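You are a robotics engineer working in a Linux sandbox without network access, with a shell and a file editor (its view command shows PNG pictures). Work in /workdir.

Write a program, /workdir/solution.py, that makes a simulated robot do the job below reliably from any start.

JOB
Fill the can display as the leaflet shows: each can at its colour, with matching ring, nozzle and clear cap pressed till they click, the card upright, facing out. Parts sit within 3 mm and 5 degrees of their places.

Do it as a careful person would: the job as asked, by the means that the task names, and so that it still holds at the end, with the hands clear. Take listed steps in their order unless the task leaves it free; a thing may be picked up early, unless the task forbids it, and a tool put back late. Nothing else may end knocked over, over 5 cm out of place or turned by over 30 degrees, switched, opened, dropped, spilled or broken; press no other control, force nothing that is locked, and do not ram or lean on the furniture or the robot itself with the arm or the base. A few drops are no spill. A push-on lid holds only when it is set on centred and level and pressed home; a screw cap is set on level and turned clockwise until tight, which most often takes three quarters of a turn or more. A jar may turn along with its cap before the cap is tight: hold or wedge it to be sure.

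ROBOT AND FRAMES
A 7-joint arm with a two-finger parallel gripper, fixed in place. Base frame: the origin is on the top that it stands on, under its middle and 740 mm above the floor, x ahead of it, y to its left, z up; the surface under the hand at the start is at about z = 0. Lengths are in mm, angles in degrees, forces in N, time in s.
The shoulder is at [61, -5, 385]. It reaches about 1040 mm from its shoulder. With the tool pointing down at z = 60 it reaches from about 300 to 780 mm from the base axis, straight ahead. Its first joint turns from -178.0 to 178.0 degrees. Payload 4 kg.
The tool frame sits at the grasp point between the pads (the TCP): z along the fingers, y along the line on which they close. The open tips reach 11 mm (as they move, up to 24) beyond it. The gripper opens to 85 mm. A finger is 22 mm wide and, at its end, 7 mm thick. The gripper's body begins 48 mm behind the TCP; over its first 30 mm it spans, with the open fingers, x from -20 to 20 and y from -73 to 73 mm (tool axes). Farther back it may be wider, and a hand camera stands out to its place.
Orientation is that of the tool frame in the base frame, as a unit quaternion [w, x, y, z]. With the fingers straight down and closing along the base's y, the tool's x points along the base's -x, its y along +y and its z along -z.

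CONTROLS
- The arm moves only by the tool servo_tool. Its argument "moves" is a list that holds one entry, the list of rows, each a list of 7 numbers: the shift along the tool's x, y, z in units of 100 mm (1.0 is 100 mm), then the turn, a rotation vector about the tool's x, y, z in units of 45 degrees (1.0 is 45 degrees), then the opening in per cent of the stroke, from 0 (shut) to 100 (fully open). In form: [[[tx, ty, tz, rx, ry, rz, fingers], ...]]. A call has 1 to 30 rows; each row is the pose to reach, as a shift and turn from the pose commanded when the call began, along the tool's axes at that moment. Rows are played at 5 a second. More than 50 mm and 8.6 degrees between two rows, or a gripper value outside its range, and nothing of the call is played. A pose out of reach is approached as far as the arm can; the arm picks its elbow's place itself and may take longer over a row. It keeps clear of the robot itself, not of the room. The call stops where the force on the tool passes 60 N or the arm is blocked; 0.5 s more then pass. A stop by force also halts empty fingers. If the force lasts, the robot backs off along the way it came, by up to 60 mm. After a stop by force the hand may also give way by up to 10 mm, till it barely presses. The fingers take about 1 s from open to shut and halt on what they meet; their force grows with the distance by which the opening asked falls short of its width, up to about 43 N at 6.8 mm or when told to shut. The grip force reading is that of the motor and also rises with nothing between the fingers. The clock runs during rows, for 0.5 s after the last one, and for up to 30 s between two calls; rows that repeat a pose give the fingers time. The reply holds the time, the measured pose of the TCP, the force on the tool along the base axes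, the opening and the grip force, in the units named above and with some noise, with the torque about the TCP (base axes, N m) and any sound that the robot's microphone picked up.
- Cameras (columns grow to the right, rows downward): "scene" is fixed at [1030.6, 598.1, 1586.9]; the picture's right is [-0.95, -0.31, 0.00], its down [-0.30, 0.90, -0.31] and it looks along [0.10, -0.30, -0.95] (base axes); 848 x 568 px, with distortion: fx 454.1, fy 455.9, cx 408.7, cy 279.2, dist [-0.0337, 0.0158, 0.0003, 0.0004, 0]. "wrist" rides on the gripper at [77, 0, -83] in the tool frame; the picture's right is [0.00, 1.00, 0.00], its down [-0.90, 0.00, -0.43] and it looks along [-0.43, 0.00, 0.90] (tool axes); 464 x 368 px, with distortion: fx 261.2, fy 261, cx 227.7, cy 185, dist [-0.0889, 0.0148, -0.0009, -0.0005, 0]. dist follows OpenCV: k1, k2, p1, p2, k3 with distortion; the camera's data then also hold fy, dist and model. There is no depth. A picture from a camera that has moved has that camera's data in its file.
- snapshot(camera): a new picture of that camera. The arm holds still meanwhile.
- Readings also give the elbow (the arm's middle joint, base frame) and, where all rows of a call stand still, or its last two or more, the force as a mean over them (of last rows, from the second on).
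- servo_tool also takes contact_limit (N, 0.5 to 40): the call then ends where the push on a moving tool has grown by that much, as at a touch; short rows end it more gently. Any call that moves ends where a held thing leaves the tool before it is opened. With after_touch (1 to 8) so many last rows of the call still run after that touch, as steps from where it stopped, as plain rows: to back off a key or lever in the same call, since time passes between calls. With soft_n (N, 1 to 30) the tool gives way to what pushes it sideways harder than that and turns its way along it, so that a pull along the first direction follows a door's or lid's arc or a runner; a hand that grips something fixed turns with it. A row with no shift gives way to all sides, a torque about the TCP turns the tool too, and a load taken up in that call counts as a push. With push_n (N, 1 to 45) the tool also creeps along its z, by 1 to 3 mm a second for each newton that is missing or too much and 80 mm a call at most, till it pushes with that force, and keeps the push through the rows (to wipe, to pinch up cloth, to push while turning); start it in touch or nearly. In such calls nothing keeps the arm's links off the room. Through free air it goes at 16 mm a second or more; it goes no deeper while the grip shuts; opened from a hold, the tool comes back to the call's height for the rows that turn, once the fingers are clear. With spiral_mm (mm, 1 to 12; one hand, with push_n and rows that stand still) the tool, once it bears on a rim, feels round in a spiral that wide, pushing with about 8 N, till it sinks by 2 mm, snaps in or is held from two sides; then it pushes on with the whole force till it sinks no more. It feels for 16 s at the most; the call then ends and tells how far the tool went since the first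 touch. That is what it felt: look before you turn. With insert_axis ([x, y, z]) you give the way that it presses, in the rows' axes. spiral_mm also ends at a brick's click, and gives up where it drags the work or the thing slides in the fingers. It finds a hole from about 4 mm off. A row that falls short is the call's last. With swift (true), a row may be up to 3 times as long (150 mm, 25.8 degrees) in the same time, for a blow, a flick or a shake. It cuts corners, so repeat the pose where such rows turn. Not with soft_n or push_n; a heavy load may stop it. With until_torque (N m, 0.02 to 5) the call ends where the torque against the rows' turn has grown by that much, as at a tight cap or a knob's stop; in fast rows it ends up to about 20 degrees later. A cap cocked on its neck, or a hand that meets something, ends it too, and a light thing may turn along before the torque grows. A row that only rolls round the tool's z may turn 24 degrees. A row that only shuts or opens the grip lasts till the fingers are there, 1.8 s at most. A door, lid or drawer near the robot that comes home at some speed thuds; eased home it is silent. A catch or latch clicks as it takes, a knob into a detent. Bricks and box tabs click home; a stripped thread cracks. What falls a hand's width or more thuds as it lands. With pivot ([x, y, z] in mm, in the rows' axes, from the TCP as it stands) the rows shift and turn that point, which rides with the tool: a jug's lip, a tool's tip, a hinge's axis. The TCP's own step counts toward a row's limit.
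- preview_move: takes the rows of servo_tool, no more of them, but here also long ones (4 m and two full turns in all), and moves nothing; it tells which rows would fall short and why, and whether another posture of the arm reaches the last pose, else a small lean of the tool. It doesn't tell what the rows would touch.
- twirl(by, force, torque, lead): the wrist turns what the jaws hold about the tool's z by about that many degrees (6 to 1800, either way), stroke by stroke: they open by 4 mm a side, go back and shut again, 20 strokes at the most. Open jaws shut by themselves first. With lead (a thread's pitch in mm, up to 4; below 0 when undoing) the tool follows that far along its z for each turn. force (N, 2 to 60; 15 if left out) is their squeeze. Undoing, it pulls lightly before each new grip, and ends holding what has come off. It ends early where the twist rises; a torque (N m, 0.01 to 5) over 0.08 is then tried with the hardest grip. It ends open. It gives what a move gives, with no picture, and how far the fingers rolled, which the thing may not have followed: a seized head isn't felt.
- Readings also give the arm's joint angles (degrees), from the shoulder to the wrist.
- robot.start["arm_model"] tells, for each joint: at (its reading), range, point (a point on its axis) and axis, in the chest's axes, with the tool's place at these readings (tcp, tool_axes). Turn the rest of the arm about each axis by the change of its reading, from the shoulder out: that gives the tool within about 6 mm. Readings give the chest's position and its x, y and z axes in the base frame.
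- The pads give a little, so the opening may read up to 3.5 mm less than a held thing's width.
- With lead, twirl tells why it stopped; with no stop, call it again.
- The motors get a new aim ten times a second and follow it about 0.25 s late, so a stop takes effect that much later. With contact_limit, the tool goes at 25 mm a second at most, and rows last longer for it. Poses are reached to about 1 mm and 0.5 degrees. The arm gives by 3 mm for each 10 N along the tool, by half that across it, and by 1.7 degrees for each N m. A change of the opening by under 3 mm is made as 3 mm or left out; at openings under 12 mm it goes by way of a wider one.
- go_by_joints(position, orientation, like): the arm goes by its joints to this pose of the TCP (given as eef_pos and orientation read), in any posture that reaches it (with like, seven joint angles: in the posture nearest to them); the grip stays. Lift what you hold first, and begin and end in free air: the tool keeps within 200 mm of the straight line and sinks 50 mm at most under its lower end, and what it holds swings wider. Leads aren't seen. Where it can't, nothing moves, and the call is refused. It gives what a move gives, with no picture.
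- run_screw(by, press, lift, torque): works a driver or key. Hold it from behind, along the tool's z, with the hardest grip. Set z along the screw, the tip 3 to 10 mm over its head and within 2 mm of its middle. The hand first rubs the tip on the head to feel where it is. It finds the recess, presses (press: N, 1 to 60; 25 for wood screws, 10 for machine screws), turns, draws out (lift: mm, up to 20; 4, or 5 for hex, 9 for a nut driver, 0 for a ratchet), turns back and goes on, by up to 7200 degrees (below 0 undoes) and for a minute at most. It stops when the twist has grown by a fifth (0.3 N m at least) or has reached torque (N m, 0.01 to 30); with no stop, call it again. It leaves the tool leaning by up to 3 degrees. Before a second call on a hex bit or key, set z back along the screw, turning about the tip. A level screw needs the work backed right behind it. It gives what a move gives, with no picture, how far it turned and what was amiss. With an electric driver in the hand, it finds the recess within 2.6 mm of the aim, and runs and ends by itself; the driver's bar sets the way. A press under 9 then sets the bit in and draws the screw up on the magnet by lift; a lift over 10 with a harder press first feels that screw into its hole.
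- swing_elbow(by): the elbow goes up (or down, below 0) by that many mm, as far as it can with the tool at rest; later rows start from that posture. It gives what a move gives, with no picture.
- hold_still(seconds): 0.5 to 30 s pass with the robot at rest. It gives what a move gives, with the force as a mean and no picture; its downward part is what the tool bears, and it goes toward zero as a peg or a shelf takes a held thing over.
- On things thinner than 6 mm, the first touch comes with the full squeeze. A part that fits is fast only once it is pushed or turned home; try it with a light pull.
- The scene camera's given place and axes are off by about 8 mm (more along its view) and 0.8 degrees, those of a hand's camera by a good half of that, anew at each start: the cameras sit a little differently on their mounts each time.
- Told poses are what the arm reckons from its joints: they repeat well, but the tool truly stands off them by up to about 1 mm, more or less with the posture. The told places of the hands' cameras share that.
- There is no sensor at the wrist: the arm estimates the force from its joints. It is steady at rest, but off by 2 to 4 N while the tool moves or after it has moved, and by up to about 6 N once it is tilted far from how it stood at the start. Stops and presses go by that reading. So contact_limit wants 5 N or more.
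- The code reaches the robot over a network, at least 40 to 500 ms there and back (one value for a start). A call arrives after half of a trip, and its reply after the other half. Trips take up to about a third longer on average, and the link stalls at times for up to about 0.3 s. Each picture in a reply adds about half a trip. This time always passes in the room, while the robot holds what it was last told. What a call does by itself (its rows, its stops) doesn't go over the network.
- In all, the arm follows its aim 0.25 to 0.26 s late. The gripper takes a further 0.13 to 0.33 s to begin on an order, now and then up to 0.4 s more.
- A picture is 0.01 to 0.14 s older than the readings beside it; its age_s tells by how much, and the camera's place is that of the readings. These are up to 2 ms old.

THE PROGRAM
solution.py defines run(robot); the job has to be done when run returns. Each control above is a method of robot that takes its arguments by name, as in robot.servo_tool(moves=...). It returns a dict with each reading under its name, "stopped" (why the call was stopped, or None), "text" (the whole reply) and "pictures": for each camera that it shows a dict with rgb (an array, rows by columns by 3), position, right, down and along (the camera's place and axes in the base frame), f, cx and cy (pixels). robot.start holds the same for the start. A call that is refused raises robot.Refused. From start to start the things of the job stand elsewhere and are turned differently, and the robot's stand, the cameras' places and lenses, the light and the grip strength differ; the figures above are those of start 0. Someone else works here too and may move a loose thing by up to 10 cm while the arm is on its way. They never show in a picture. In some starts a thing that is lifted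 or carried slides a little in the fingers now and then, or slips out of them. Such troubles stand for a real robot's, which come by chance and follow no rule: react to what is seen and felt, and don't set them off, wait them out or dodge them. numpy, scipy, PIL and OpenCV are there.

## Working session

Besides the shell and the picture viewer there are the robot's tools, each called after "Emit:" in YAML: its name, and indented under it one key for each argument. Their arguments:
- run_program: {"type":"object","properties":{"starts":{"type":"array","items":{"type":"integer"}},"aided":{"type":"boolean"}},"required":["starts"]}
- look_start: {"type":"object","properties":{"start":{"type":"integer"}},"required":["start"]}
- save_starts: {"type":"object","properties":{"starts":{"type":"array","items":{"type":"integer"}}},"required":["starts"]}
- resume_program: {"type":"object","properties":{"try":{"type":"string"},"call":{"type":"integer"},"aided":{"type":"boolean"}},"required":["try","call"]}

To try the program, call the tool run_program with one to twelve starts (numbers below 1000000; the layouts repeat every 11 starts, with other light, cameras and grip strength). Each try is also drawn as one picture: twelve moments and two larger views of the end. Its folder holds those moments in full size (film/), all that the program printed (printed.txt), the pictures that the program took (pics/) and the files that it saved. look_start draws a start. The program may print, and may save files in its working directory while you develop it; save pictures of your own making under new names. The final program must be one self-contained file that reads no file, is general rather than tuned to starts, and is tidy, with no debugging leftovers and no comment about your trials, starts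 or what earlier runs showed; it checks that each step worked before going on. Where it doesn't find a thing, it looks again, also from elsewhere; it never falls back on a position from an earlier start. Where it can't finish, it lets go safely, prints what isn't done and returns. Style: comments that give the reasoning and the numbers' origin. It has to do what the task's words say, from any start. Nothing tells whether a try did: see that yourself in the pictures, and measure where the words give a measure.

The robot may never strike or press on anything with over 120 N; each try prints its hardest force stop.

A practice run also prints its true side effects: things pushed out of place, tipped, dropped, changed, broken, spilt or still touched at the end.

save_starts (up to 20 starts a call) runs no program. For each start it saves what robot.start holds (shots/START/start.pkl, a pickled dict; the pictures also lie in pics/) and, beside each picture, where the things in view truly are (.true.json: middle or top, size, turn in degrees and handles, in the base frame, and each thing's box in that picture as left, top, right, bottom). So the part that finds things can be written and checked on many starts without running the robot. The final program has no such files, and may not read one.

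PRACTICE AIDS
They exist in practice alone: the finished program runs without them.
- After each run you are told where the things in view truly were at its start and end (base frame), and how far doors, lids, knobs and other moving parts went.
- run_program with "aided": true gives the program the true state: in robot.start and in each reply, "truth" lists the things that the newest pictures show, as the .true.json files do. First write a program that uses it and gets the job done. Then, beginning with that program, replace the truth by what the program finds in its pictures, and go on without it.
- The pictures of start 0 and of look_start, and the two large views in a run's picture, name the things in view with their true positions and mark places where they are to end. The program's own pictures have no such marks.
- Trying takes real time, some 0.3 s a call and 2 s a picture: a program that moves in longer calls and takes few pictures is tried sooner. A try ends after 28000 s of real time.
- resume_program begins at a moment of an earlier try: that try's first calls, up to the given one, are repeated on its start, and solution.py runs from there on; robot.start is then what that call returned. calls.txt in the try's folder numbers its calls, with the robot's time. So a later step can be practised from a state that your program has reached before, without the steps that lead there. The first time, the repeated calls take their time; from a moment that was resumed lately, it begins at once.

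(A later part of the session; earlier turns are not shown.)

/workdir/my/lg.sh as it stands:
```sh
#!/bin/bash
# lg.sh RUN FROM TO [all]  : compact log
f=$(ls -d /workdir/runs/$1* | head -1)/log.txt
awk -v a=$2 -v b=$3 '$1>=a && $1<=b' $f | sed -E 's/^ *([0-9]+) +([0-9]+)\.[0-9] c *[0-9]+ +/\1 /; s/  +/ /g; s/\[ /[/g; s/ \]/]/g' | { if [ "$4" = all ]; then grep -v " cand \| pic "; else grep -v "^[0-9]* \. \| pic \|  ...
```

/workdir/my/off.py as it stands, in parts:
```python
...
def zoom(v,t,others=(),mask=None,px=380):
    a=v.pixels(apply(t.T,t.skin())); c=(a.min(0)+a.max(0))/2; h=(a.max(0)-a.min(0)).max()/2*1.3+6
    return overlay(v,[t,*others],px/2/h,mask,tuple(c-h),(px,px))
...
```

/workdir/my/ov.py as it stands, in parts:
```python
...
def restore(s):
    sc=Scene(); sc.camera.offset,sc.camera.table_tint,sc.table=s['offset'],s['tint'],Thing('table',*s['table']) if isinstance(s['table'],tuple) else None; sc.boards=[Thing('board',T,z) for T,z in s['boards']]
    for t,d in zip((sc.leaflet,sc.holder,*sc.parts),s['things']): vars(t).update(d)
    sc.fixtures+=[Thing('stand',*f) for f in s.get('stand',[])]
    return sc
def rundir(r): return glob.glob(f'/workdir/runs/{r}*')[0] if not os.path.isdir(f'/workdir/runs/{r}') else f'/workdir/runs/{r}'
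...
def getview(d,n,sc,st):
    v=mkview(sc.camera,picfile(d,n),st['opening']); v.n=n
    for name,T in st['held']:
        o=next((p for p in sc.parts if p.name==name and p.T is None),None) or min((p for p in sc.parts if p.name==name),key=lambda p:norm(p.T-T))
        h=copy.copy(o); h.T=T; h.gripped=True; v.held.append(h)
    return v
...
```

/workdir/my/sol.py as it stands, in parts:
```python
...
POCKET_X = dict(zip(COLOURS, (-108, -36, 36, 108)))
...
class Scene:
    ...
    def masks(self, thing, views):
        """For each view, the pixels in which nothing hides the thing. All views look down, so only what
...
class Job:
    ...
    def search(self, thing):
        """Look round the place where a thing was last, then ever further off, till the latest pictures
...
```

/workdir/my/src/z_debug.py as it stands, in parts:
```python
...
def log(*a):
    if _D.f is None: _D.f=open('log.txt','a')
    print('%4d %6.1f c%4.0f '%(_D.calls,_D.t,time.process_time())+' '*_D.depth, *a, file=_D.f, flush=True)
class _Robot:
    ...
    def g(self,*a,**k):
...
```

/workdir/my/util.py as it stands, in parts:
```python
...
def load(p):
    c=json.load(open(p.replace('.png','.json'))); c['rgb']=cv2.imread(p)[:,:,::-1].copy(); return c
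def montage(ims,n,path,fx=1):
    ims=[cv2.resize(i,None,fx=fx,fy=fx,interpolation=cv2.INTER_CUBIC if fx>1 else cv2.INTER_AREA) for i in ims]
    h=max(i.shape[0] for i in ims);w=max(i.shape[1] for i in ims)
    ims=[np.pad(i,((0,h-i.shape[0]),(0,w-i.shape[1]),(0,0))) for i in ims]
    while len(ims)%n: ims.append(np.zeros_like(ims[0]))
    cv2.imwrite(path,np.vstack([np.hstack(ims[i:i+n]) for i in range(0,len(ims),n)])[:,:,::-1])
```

```bash
cd /workdir/my; W=170 ./lg.sh 038_start70 391 700 | cut -c1-170 | grep -v gripfit | head -120; python ov.py 038_start70 121-146 3
```

```text
391 display True holder [557.3 89. 15.] t0 y141 ERR [0.3 -1. 0.] tilt 0/0 dyaw-0.2 pres 1.00 0.73 ['blue can [462.1 143.1 70.5] t0 y141 ERR [0.1 -0.9 -0.5] tilt 0/0']
391 #### PART red ring red
391 > pick red ring
392 > inspect red ring
397 = red ring [456.7 265.5 14.] t0 y-4 ERR [0.7 -0.5 -0.] tilt 0/0 pres [1.0, 1.0]
397 take c0.4 [456.7 265.5 32.8] lean0 head-115 q [34. 49. 0. 100. 0. 31. 32.]
400 place red ring [456.9 265.7 14.] t0 y-4 ERR [0.9 -0.3 -0.] tilt 0/0 pres 1.00 1.00
403 place red ring [456.8 265.4 14.] t0 y-4 ERR [0.8 -0.6 -0.] tilt 0/0 pres 0.90 1.00
405 took [0.3 -0. 25.1] pitch -179.8
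406 > deliver red ring True
406 bring True [632.3 6.7 137.6] lean0 head-174 q [1. 46. 0. 75. 0. 59. 5.]
409 grip [0.3 -0. 25.1] pitch -179.8 red ring [632.6 6.9 184.] t0 y-174 ERR [-0.4 -1.1 0.] tilt 0/0
409 display True holder [558.2 88.9 15.] t0 y141 ERR [1.2 -1.1 0.] tilt 0/0 dyaw-0.0 pres 1.00 0.97 ['red can [634.3 7.4 70.5] t0 y141 ERR [4.3 -0.6 -0.5] tilt 0/0']
409 > insert red ring
411 grip [0.3 -0. 25.1] pitch -179.8 red ring [633.6 7.5 151.4] t0 y-174 ERR [-0.4 -0.5 0.4] tilt 0/0
411 display True holder [558.3 88.7 15.] t0 y141 ERR [1.3 -1.3 0.] tilt 0/0 dyaw-0.0 pres 1.00 0.97 ['red can [634.9 7.6 70.5] t0 y141 ERR [4.9 -0.4 -0.5] tilt 0/0']
416 grip [0.3 -0. 25.1] pitch -179.8 red ring [634.6 8.1 151.7] t0 y-174 ERR [-0.4 -0.9 -0.3] tilt 0/0
416 display True holder [558.5 88.7 15.] t0 y141 ERR [1.5 -1.3 -0.] tilt 0/0 dyaw-0.1 pres 1.00 0.97 ['red can [635.4 7.6 70.5] t0 y141 ERR [5.4 -0.4 -0.5] tilt 0/0']
421 grip [0.3 -0. 25.1] pitch -179.8 red ring [635. 8.4 151.7] t0 y-174 ERR [-0. -0.6 -0.3] tilt 0/0
421 display True holder [558.4 88.9 15.] t0 y141 ERR [1.4 -1.1 0.] tilt 0/0 dyaw-0.1 pres 1.00 0.97 ['red can [635.6 7.8 70.5] t0 y141 ERR [5.6 -0.2 -0.5] tilt 0/0']
426 grip [0.3 -0. 25.1] pitch -179.8 red ring [635.4 8.2 152.] t0 y-174 ERR [-0.6 -0.8 0.] tilt 0/1
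426 display True holder [558.2 88.7 15.] t0 y141 ERR [1.2 -1.3 0.] tilt 0/0 dyaw-0.1 pres 1.00 0.97 ['red can [635.5 7.7 70.5] t0 y141 ERR [5.5 -0.3 -0.5] tilt 0/0']
431 grip [0.3 -0. 25.1] pitch -179.8 red ring [635.5 7.6 151.4] t0 y-174 ERR [-0.5 -0.4 0.4] tilt 0/1
431 display True holder [558.5 88.8 15.] t0 y141 ERR [1.5 -1.2 0.] tilt 0/0 dyaw-0.1 pres 1.00 0.97 ['red can [635.7 7.8 70.5] t0 y141 ERR [5.7 -0.2 -0.5] tilt 0/0']
436 grip [0.3 -0. 25.1] pitch -179.8 red ring [634.9 8.3 151.4] t0 y-174 ERR [-0.1 -0.7 0.4] tilt 0/1
436 display True holder [558.3 88.8 15.] t0 y141 ERR [1.3 -1.2 0.] tilt 0/0 dyaw-0.1 pres 1.00 0.97 ['red can [635.5 7.7 70.5] t0 y141 ERR [5.5 -0.3 -0.5] tilt 0/0']
441 grip [0.3 -0. 25.1] pitch -179.8 red ring [635.6 8. 151.7] t0 y-174 ERR [-0.4 -1. -0.3] tilt 0/1
441 display True holder [558.3 88.7 15.] t0 y141 ERR [1.3 -1.3 0.] tilt 0/0 dyaw-0.1 pres 1.00 0.97 ['red can [635.3 7.4 70.5] t0 y141 ERR [5.3 -0.6 -0.5] tilt 0/0']
446 grip [0.3 -0. 25.1] pitch -179.8 red ring [635.4 7.5 150.9] t0 y-174 ERR [-0.6 -0.5 -0.1] tilt 0/1
446 display True holder [558.4 88.6 15.] t0 y141 ERR [1.4 -1.4 0.] tilt 0/0 dyaw-0.1 pres 1.00 0.97 ['red can [635.8 7.7 70.5] t0 y141 ERR [5.8 -0.3 -0.5] tilt 0/0']
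451 grip [0.3 -0. 25.1] pitch -179.8 red ring [635.6 7.8 151.2] t0 y-174 ERR [-0.4 -1.2 0.2] tilt 0/1
451 display True holder [558.4 88.6 15.] t0 y141 ERR [1.4 -1.4 0.] tilt 0/0 dyaw-0.1 pres 1.00 0.97 ['red can [635.5 7.3 70.5] t0 y141 ERR [5.5 -0.7 -0.5] tilt 0/0']
456 grip [0.3 -0. 25.1] pitch -179.8 red ring [635.3 7.6 151.4] t0 y-174 ERR [0.3 -0.4 -0.6] tilt 0/2
456 display True holder [558.4 88.7 15.] t0 y141 ERR [1.4 -1.3 0.] tilt 0/0 dyaw-0.1 pres 1.00 0.97 ['red can [635.7 7.8 70.5] t0 y141 ERR [5.7 -0.2 -0.5] tilt 0/0']
461 grip [0.3 -0. 25.1] pitch -179.8 red ring [635.4 7.9 151.3] t0 y-174 ERR [-0.6 -1.1 -0.7] tilt 0/2
461 display True holder [558.5 88.5 15.] t0 y141 ERR [1.5 -1.5 0.] tilt 0/0 dyaw-0.1 pres 1.00 0.97 ['red can [635.5 7.3 70.5] t0 y141 ERR [5.5 -0.7 -0.5] tilt 0/0']
466 grip [0.3 -0. 25.1] pitch -179.8 red ring [635. 7.5 151.7] t0 y-174 ERR [0. -0.5 -0.3] tilt 0/2
466 display True holder [558.5 88.6 15.] t0 y141 ERR [1.5 -1.4 0.] tilt 0/0 dyaw-0.1 pres 1.00 0.97 ['red can [635.7 7.7 70.5] t0 y141 ERR [5.7 -0.3 -0.5] tilt 0/0']
471 grip [0.3 -0. 25.1] pitch -179.8 red ring [635.7 8.1 151.2] t0 y-174 ERR [-0.3 -0.9 0.2] tilt 0/2
471 display True holder [558.5 88.7 15.] t0 y141 ERR [1.5 -1.3 0.] tilt 0/0 dyaw-0.1 pres 1.00 0.97 ['red can [635.5 7.6 70.5] t0 y141 ERR [5.5 -0.4 -0.5] tilt 0/0']
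476 grip [0.3 -0. 25.1] pitch -179.8 red ring [634.7 8. 150.9] t0 y-174 ERR [-0.3 -1. -0.1] tilt 0/2
476 display True holder [558.3 88.8 15.] t0 y141 ERR [1.3 -1.2 0.] tilt 0/0 dyaw-0.1 pres 1.00 0.97 ['red can [635.5 7.8 70.5] t0 y141 ERR [5.5 -0.2 -0.5] tilt 0/0']
480 bring False [449.9 -459.9 25.1] lean0 head-230 q [-50. 59. 0. 70. 0. 51. 0.]
483 grip [0.3 -0. 25.1] pitch -179.8 red ring [449.8 -459.5 72.2] t0 y130 ERR [-1.2 -0.5 0.2] tilt 0/2
483 > set_down red ring
487 > pick red ring
488 > inspect red ring
492 = red ring [449.9 -460.3 6.] t0 y129 ERR [-1.1 -0.3 -0.] tilt 0/0 pres [1.0, 0.97]
492 take c0.3 [449.9 -460.3 24.8] lean0 head-224 q [-50. 61. 0. 71. 0. 49. 6.]
496 place red ring [450.4 -460.7 6.] t0 y129 ERR [-0.6 -0.7 -0.] tilt 0/0 pres 1.00 1.00
499 place red ring [450.2 -460.5 6.] t0 y129 ERR [-0.8 -0.5 -0.] tilt 0/0 pres 1.00 1.00
501 took [-0.4 0. 25.2] pitch -180.0
502 > deliver red ring True
502 bring True [635.9 7.9 137.7] lean0 head-174 q [1. 47. 0. 74. 0. 59. 5.]
505 grip [-0.4 0. 25.2] pitch -180.0 red ring [635.1 8. 184.] t0 y-174 ERR [0.1 -1. -0.] tilt 0/0
505 display True holder [558.2 88.7 15.] t0 y141 ERR [1.2 -1.3 0.] tilt 0/0 dyaw-0.2 pres 1.00 0.97 ['red can [634.7 7.5 70.5] t0 y141 ERR [4.7 -0.5 -0.5] tilt 0/0']
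505 > insert red ring
507 grip [-0.4 0. 25.2] pitch -180.0 red ring [634.6 8. 151.3] t0 y-174 ERR [-0.4 -1. 0.3] tilt 0/0
507 display True holder [558.4 88.5 15.] t0 y141 ERR [1.4 -1.5 0.] tilt 0/0 dyaw-0.1 pres 1.00 0.97 ['red can [635.1 7.5 70.5] t0 y141 ERR [5.1 -0.5 -0.5] tilt 0/0']
512 grip [-0.4 0. 25.2] pitch -180.0 red ring [635. 7.8 151.1] t0 y-174 ERR [0. -0.2 -0.9] tilt 0/18
512 display True holder [558.5 88.6 15.] t0 y141 ERR [1.5 -1.4 0.] tilt 0/0 dyaw-0.0 pres 1.00 0.97 ['red can [635.6 7.9 70.5] t0 y141 ERR [5.6 -0.1 -0.5] tilt 0/0']
517 grip [-0.4 0. 25.2] pitch -180.0 red ring [634.9 7.9 151.5] t0 y-174 ERR [-0.1 -0.1 -0.5] tilt 0/19
517 display True holder [558.4 88.7 15.] t0 y141 ERR [1.4 -1.3 0.] tilt 0/0 dyaw-0.1 pres 1.00 0.97 ['red can [635.6 7.4 70.5] t0 y141 ERR [5.6 -0.6 -0.5] tilt 0/0']
522 grip [-0.4 0. 25.2] pitch -180.0 red ring [635.1 7.9 151.4] t0 y-174 ERR [0.1 -1.1 -5.6] tilt 0/18
522 display True holder [558.4 88.8 15.] t0 y141 ERR [1.4 -1.2 0.] tilt 0/0 dyaw-0.1 pres 1.00 0.97 ['red can [635.7 8. 70.5] t0 y141 ERR [5.7 -0. -0.5] tilt 0/0']
535 pressed False
535 > leave red ring False
537 > press_home red ring
557 pressed False
559 !! TROUBLE the red ring did not click
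559 > pick red ring
560 > inspect red ring
564 find ['red ring [453. -29.5 6.3] t7 y2 ERR [-1. -1.5 0.3] tilt 7/180']
569 = red ring [454. -28.5 6.] t180 y-177 ERR [0. -0.5 0.] tilt 180/180 pres [0.98, 0.93]
569 take c18.2 [465.2 -29. 25.3] lean30 head-182 q [-4. 61. 0. 81. 1. 68. 1.]
573 place red ring [455.1 -29. 6.] t180 y-177 ERR [1.1 -1. 0.] tilt 180/180 pres 0.98 0.78
576 place red ring [455. -29. 6.] t180 y-177 ERR [1. -1. 0.] tilt 180/180 pres 0.92 0.46
578 took [-3.3 0. 17.3] pitch 29.9
579 > deliver red ring False
579 bring False [617.8 222.2 31.] lean60 head-66 q [-2. 82. 0. 46. 129. -90. -46.]
582 REFUSED go_by_joints it found no way there; nothing moved
586 grip [-3.3 0. 17.3] pitch 29.9 red ring [609.5 241.1 85.2] t90 y-178 ERR [0.5 -0.9 1.2] tilt 90/88
586 > set_down red ring
590 > pick red ring
591 > inspect red ring
603 = red ring [610.5 241.9 19.5] t90 y-156 ERR [0.5 -1.1 0.5] tilt 90/90 pres [0.92, 1.0, 0.98, 1.0]
603 take c7.6 [603.1 258.3 31.6] lean40 head-66 q [44. 71. 0. 59. 40. 71. 50.]
607 place red ring [610.3 242.2 19.5] t90 y-156 ERR [0.3 -0.8 0.5] tilt 90/90 pres 0.88 1.00
610 place red ring [610.2 242.7 19.5] t90 y-156 ERR [0.2 -0.3 0.5] tilt 90/90 pres 0.82 1.00
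612 took [-11.1 0. 24.7] pitch 129.8
613 > deliver red ring False
613 bring False [598.2 241.3 24.3] lean50 head-186 q [42. 59. 0. 113. -53. -45. 8.]
619 grip [-11.1 0. 24.7] pitch 129.8 red ring [610.1 239.1 71.4] t0 y174 ERR [2.1 -0.9 1.4] tilt 0/7
619 > set_down red ring
623 > pick red ring
624 > inspect red ring
630 = red ring [609.4 238.5 5.9] t20 y176 ERR [0.4 -2.5 -0.1] tilt 20/0 pres [0.99, 0.93]
630 take c1.2 [611.6 233. 24.7] lean0 head-68 q [23. 60. 0. 72. 0. 48. 89.]
633 place red ring [610.1 238.7 5.9] t20 y177 ERR [1.1 -2.3 -0.1] tilt 20/0 pres 0.79 1.00
636 place red ring [610.4 238.2 5.9] t20 y177 ERR [1.4 -2.8 -0.1] tilt 20/0 pres 0.66 1.00
638 took [8.1 0. 24.3] pitch -160.2
639 > deliver red ring True
639 bring True [636.3 8.1 138.1] lean20 head-174 q [2. 63. 0. 41. 1. 95. 4.]
644 grip [8.1 0. 24.3] pitch -160.2 red ring [635. 8.1 184.2] t0 y-174 ERR [-3. -0.9 -33.8] tilt 0/20
644 display True holder [557.3 89.6 15.] t0 y141 ERR [0.3 -0.4 0.] tilt 0/0 dyaw-0.1 pres 0.82 0.94 ['red can [635.5 8.8 70.5] t0 y141 ERR [12.5 -29.2 18.5] tilt 0/90']
644 > insert red ring
648 grip [10.1 -0. 29.9] pitch -160.2 red ring [634.9 8.9 145.3] t0 y-174 ERR [-3.1 -1.1 -39.7] tilt 0/20
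648 display True holder [557.3 89.7 15.] t0 y141 ERR [0.3 -0.3 -0.] tilt 0/0 dyaw-0.1 pres 0.82 0.94 ['red can [632.4 6.6 70.5] t0 y141 ERR [9.4 -31.4 18.5] tilt 0/90']
664 pressed False
664 > leave red ring False
666 > press_home red ring
672 !! TROUBLE the red ring fell off its can
672 > pick red ring
673 > inspect red ring
673 > search red ring
679 find ['red ring None']
683 find ['red ring None']
687 find ['red ring None']
691 find ['red ring None']
695 find ['red ring None']
```

View /workdir/my/a.png

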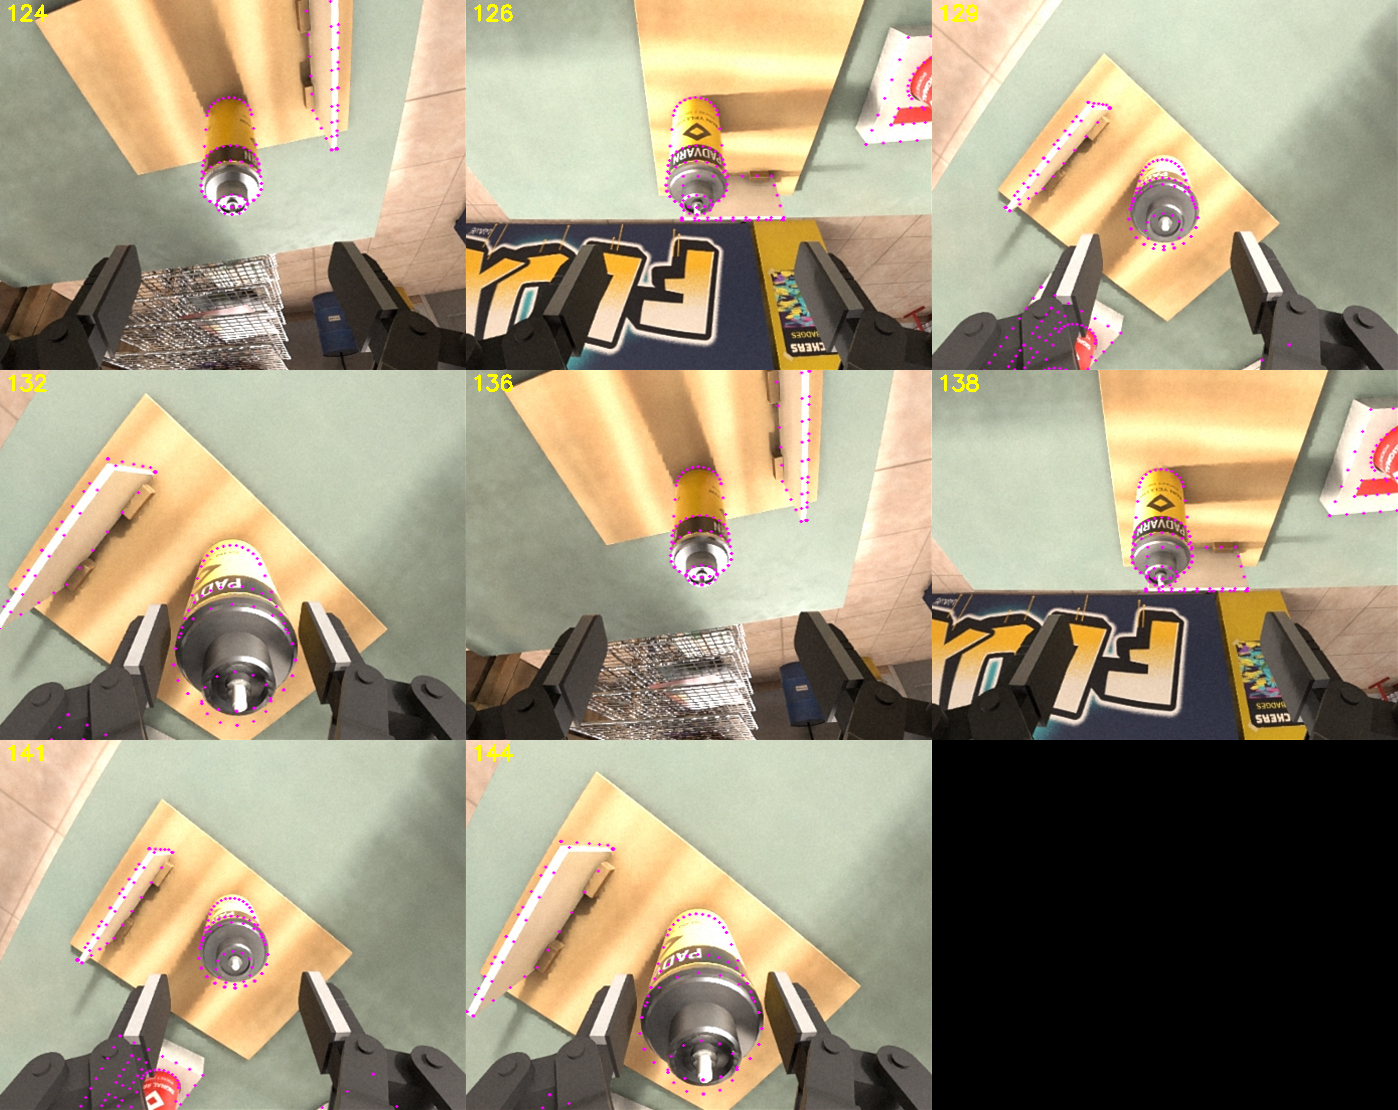

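```bash
cd /workdir/my; cat > t77.py <<'E'
from ov import *
d=rundir(sys.argv[1]); S=pickle.load(open(d+'/states.pkl','rb')); ims=[]
for n in map(int,sys.argv[2].split(',')):
    st=S[n]; sc=restore(st); v=getview(d,n,sc,st)
    t=next(p for p in sc.parts if p.name==sys.argv[3])
    m=sc.masks(t,[v])[0] if t.T is not None else None
    if t.T is None: t=v.held[0]
    ims+=[zoom(v,t,px=460,mask=m)]
montage(ims,3,'/workdir/my/a.png')
E
python t77.py 038_start70 113,115,120,409,411,421 "red can"
```

```text
(no output)
```

View /workdir/my/a.png

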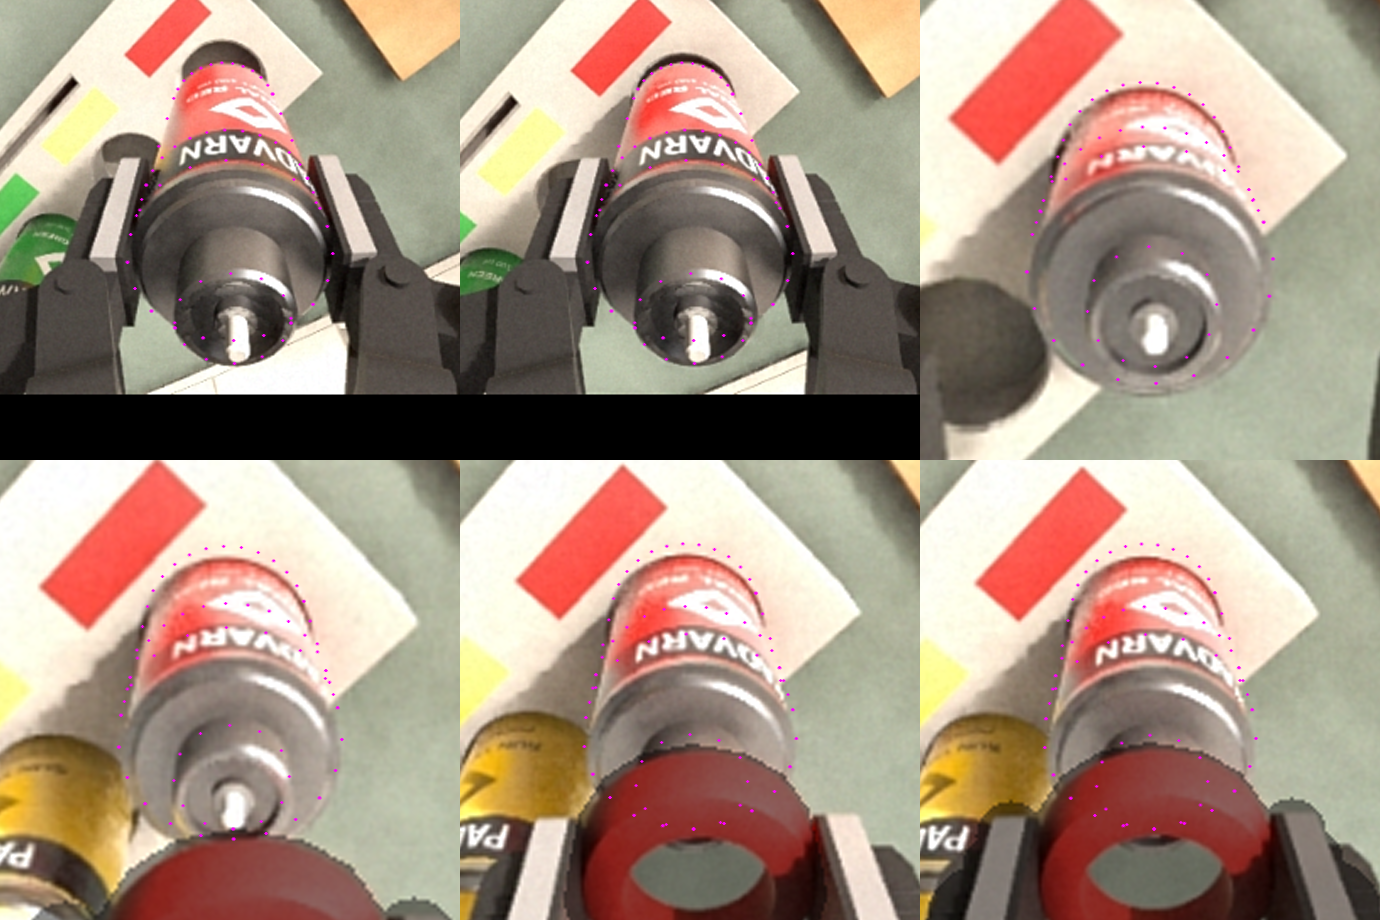

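```bash
cd /workdir/my; cat > t78.py <<'E'
from ov import *
import re
off=[]
for d in sorted(glob.glob('/workdir/runs/03[68]*')):
    S=pickle.load(open(d+'/states.pkl','rb')); o={}
    for n in sorted(S):
        th=S[n]['things']; H=th[1]['T']
        for t in th[2:6]:
            if t.get('seated'): o.setdefault(t['colour'],[]).append((inv(H)@t['T'])[:2,3]-[POCKET_X[t['colour']],18])
    print(d[-2:],*['%s med %s max %.1f'%(c[0],np.median(v,0),norm(v,axis=1).max()) for c,v in o.items()],sep=' | ')
E
python t78.py; for f in /workdir/runs/03[68]*; do echo -n "${f: -2}: "; awk '/> insert/{if(n)printf "%s%d ",k,c; n=1;c=0;k=substr($(NF),1,1)} /display/{if(n)c++} /> leave/{if(n)printf "%s%d ",k,c; n=0}' $f/log.txt; echo; done
```

```text
44 | g med [0.1 0.2] max 0.6 | r med [-0.2  0.1] max 0.5 | y med [0.1 0.3] max 0.9 | b med [-0.4 -0.2] max 0.9
45 | g med [-0.1 -0.3] max 0.8 | b med [ 0.2 -0.1] max 0.7 | r med [-0.1 -0.2] max 0.8 | y med [-0.3 -0.5] max 1.0
46 | g med [ 0.4 -0.1] max 0.8 | b med [-0.   0.1] max 1.2 | r med [-0.2  0.2] max 0.7 | y med [0.  0.2] max 0.9
47 | g med [0.1 0.4] max 0.7 | b med [0.1 0.3] max 2.5 | r med [-0.2  0.2] max 0.4 | y med [-0.4  0.1] max 0.9
48 | g med [-0.1  0.3] max 0.6 | b med [0.1 0.2] max 0.8 | r med [-0.1 -0.3] max 0.6 | y med [-0.1 -0.1] max 0.5
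49 | g med [ 0.1 -0. ] max 0.4 | b med [ 0.  -0.2] max 0.5 | r med [ 0.1 -0.5] max 0.7 | y med [ 0.  -0.7] max 1.3
50 | r med [-0.  0.] max 0.7 | g med [-0.1 -0.1] max 1.2 | y med [-0.6  0.1] max 1.3 | b med [-0.5  0.3] max 5.9
51 | g med [ 0.1 -0.1] max 2.3 | r med [ 0.5 -0.2] max 1.7 | y med [ 0.4 -0.2] max 0.8 | b med [-0.1  0.4] max 0.9
52 | g med [-0.6  0.5] max 0.9 | b med [-0.4  0.1] max 1.3 | r med [-0.1  0.6] max 0.8 | y med [-0.3  0.5] max 1.0
53 | g med [-0.   0.1] max 0.1 | b med [ 0.2 -0.1] max 1.7 | y med [-0.1 -0. ] max 1.1 | r med [-1.7 -0.6] max 1.8
54 | r med [-0.4  0.1] max 0.6 | g med [-0.2  0.2] max 0.6 | y med [ 0.1 -0.2] max 0.6 | b med [0.4 0.5] max 3.0
55 | g med [0.1 0.1] max 4.5 | r med [0.2 0.3] max 0.6 | y med [-0.2  0.7] max 1.0 | b med [0.1 0.2] max 0.5
64 | g med [-0.5 -0.2] max 3.9 | b med [-1.1 -0.2] max 2.2 | y med [-0.5  0.9] max 2.6 | r med [-0.6  0.3] max 0.7
65 | r med [ 0.  -0.1] max 0.1 | g med [-0.  -0.2] max 0.2 | y med [-0.1  0.1] max 0.8 | b med [0.5 0.2] max 0.6
66 | g med [ 0.2 -0.1] max 0.5 | r med [-0.1  0. ] max 0.4 | y med [-0.2  0.2] max 0.7 | b med [-0. -0.] max 1.4
67 | g med [ 0.  -0.3] max 0.3 | b med [-1.  0.] max 1.0 | r med [-1.  -1.6] max 4.6 | y med [-1.9 -0.9] max 2.1
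68 | g med [ 0.9 -0.2] max 1.5 | b med [0.2 0. ] max 0.9 | r med [ 0.2 -0.1] max 0.3 | y med [ 0.4 -0.3] max 1.8
69 | g med [-0.1  0. ] max 1.0 | b med [0.2 0.4] max 0.9 | r med [0. 0.] max 0.4 | y med [-0.4 -0.2] max 2.2
70 | g med [ 0.1 -0.2] max 0.2 | b med [-0.   0.3] max 0.3 | r med [-2.7 -1.8] max 5.8 | y med [ 0.1 -0.8] max 0.8
71 | g med [0.2 0.1] max 0.5 | b med [-0.  -0.3] max 0.3 | r med [-0.6  0.2] max 1.0 | y med [-0.   0.5] max 1.2
72 | r med [-0.1 -0.1] max 0.1 | g med [-0.6 -0.7] max 0.9 | y med [0.2 0.3] max 0.4 | b med [-0.  0.] max 0.1
73 | g med [-0.3  0.1] max 0.5 | r med [ 0.6 -0. ] max 1.5 | y med [ 0.6 -0.1] max 0.9 | b med [-0.2  0. ] max 0.5
74 | g med [-0.4 -0.1] max 0.4 | b med [-0.3 -0.1] max 0.3 | r med [-0.6  1.1] max 1.2 | y med [-0.5 -0.6] max 0.8
75 | g med [-0.4  0.4] max 0.7 | b med [-0.8 -0.1] max 1.2 | y med [-1.1  0.4] max 1.4 | r med [-0.3  0.5] max 2.8
44: c1 c1 c1 c1 r1 r1 r1 r1 n1 n1 n1 n1 c1 c1 c1 c1 c1 
45: c1 c1 c1 c2 r1 r1 r2 r1 n1 n1 n1 n1 c1 c1 c1 c1 c1 
46: c1 c1 c1 c1 r1 r1 r1 r1 n1 n1 n1 n1 c1 c1 c1 c1 c1 
47: c1 c1 c1 c1 r1 r1 r1 r1 n1 n1 n1 n1 c1 c9 c1 c1 c1 
48: c1 c1 c1 c1 r1 r2 r1 r1 n1 n1 n1 n1 c1 c2 c1 c1 c1 
49: c1 c4 c1 c1 r1 r1 r2 r1 
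50: c1 c1 c1 c1 r2 r1 r1 r1 n1 n1 n1 n1 c1 c1 c1 c15 c1 c1 
51: c1 c1 c1 c1 r1 r1 r4 r1 n1 n1 n1 n1 c1 c1 c2 c10 c1 
52: c1 c1 c1 c1 r2 r1 r8 r1 n1 n1 n1 n1 c1 c8 c1 c1 c1 
53: c1 c1 c1 c1 r2 r8 r1 r8 r1 r2 r1 
54: c1 c1 c1 c1 r1 r2 r1 r1 n1 n1 n1 n1 c1 c1 c1 c3 c1 
55: c1 c1 c1 c1 r1 r1 r1 r1 n1 n1 n1 n1 c1 c1 c1 c5 c1 
64: c1 c1 c1 c15 c1 r3 r2 r1 r1 n1 n1 n1 n1 c1 c1 c3 c1 c1 
65: c1 c1 c1 c1 r5 r1 r1 
66: c1 c1 c1 c1 r1 r2 r1 r1 n1 n1 n1 n1 c1 c1 c1 c1 c1 
67: c1 c1 c1 c3 r1 r15 
68: c1 c1 c1 c1 r1 r1 r1 r7 n1 n1 n1 n1 c1 c1 c1 c1 c1 
69: c1 c1 c1 c1 r15 r1 r3 r2 r2 n1 n1 n1 n1 c1 c15 c1 c1 c1 c1 
70: c1 c1 c1 c2 r1 r1 r15 r4 r1 
71: c1 c1 c1 c1 r1 r2 r2 r1 n1 n1 n1 n1 
72: c1 c1 c1 c1 
73: c1 c1 c1 c1 r1 r1 r1 r1 n1 n1 n1 n1 
74: c1 c1 c1 c1 
75: c1 c1 c1 c1 r1 r1 r1 r2 n1 n1 n1 n1 
```

```bash
cd /workdir/my; cat > t79.py <<'E'
from ov import *
import re
A=[]
for d in sorted(glob.glob('/workdir/runs/03[68]*')):
    S=pickle.load(open(d+'/states.pkl','rb')); g=None; first=0
    for l in open(d+'/log.txt'):
        if '> insert' in l: first=1; kind=l.split()[-1]
        m=re.search(r' grip .*ERR \[(.*?)\]',l)
        if m: g=np.array(m.group(1).split(),float)
        m=re.search(r"display True.*\['(\w+) can \[(.*?)\].*ERR \[(.*?)\]",l)
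        if m and first and g is not None:
            first=0; n=int(l.split()[0]); est=np.array(m.group(2).split(),float); e=np.array(m.group(3).split(),float)
            if n not in S or norm(g[:2])>4: continue
            H=S[n]['things'][1]['T']; nom=(H@[POCKET_X[m.group(1)],18,0,1])[:2]
            true=(est-e)[:2]+g[:2]   # where the hand should aim
            A.append([*(est[:2]-true),*(nom-true),{'ring':0,'nozzle':1,'cap':2}.get(kind,3)])
A=np.array(A); f,h=A[:,:2],A[:,2:4]; dlt=f-h
np.set_printoptions(precision=2)
for k in range(3):
  s=A[:,4]==k; print('kind',k,s.sum())
  for name,e in [('fit',f),('holder',h),('half',(f+h)/2)]+[('clamp%.1f'%c,h+dlt*np.minimum(1,c/(norm(dlt,axis=1)[:,None]+1e-9))) for c in (.4,.8)]+[('gate',h+dlt*(norm(dlt,axis=1)[:,None]<1.2))]:
    r=norm(e[s],axis=1); print('  ',name,np.quantile(r,[.5,.75,.9,.97,1]),'%.2f'%(r**2).mean()**.5)
E
python t79.py
```

```text
kind 0 91
   fit [ 0.6   0.96  1.43  4.74 32.78] 3.65
   holder [ 0.78  1.1   1.45  1.95 30.95] 3.38
   half [ 0.68  1.02  1.45  2.85 31.85] 3.48
   clamp0.4 [ 0.64  1.03  1.4   1.73 31.2 ] 3.38
   clamp0.8 [ 0.63  1.01  1.43  1.78 31.46] 3.40
   gate [ 0.63  0.96  1.43  1.68 30.95] 3.35
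kind 1 53
   fit [1.   1.26 1.4  1.7  2.  ] 1.04
   holder [0.85 1.23 1.42 1.74 2.01] 1.00
   half [0.76 1.17 1.36 1.55 1.99] 0.95
   clamp0.4 [0.85 1.17 1.36 1.55 1.99] 0.96
   clamp0.8 [0.94 1.17 1.4  1.7  2.  ] 1.01
   gate [1.   1.24 1.48 1.7  2.  ] 1.03
kind 2 44
   fit [0.97 1.46 2.31 3.56 4.6 ] 1.56
   holder [0.88 1.21 1.7  2.22 2.52] 1.11
   half [0.88 1.28 1.95 2.23 3.05] 1.19
   clamp0.4 [0.85 1.22 1.93 2.25 2.73] 1.15
   clamp0.8 [0.91 1.17 2.09 2.46 2.97] 1.22
   gate [0.91 1.32 2.09 2.45 2.55] 1.21
```

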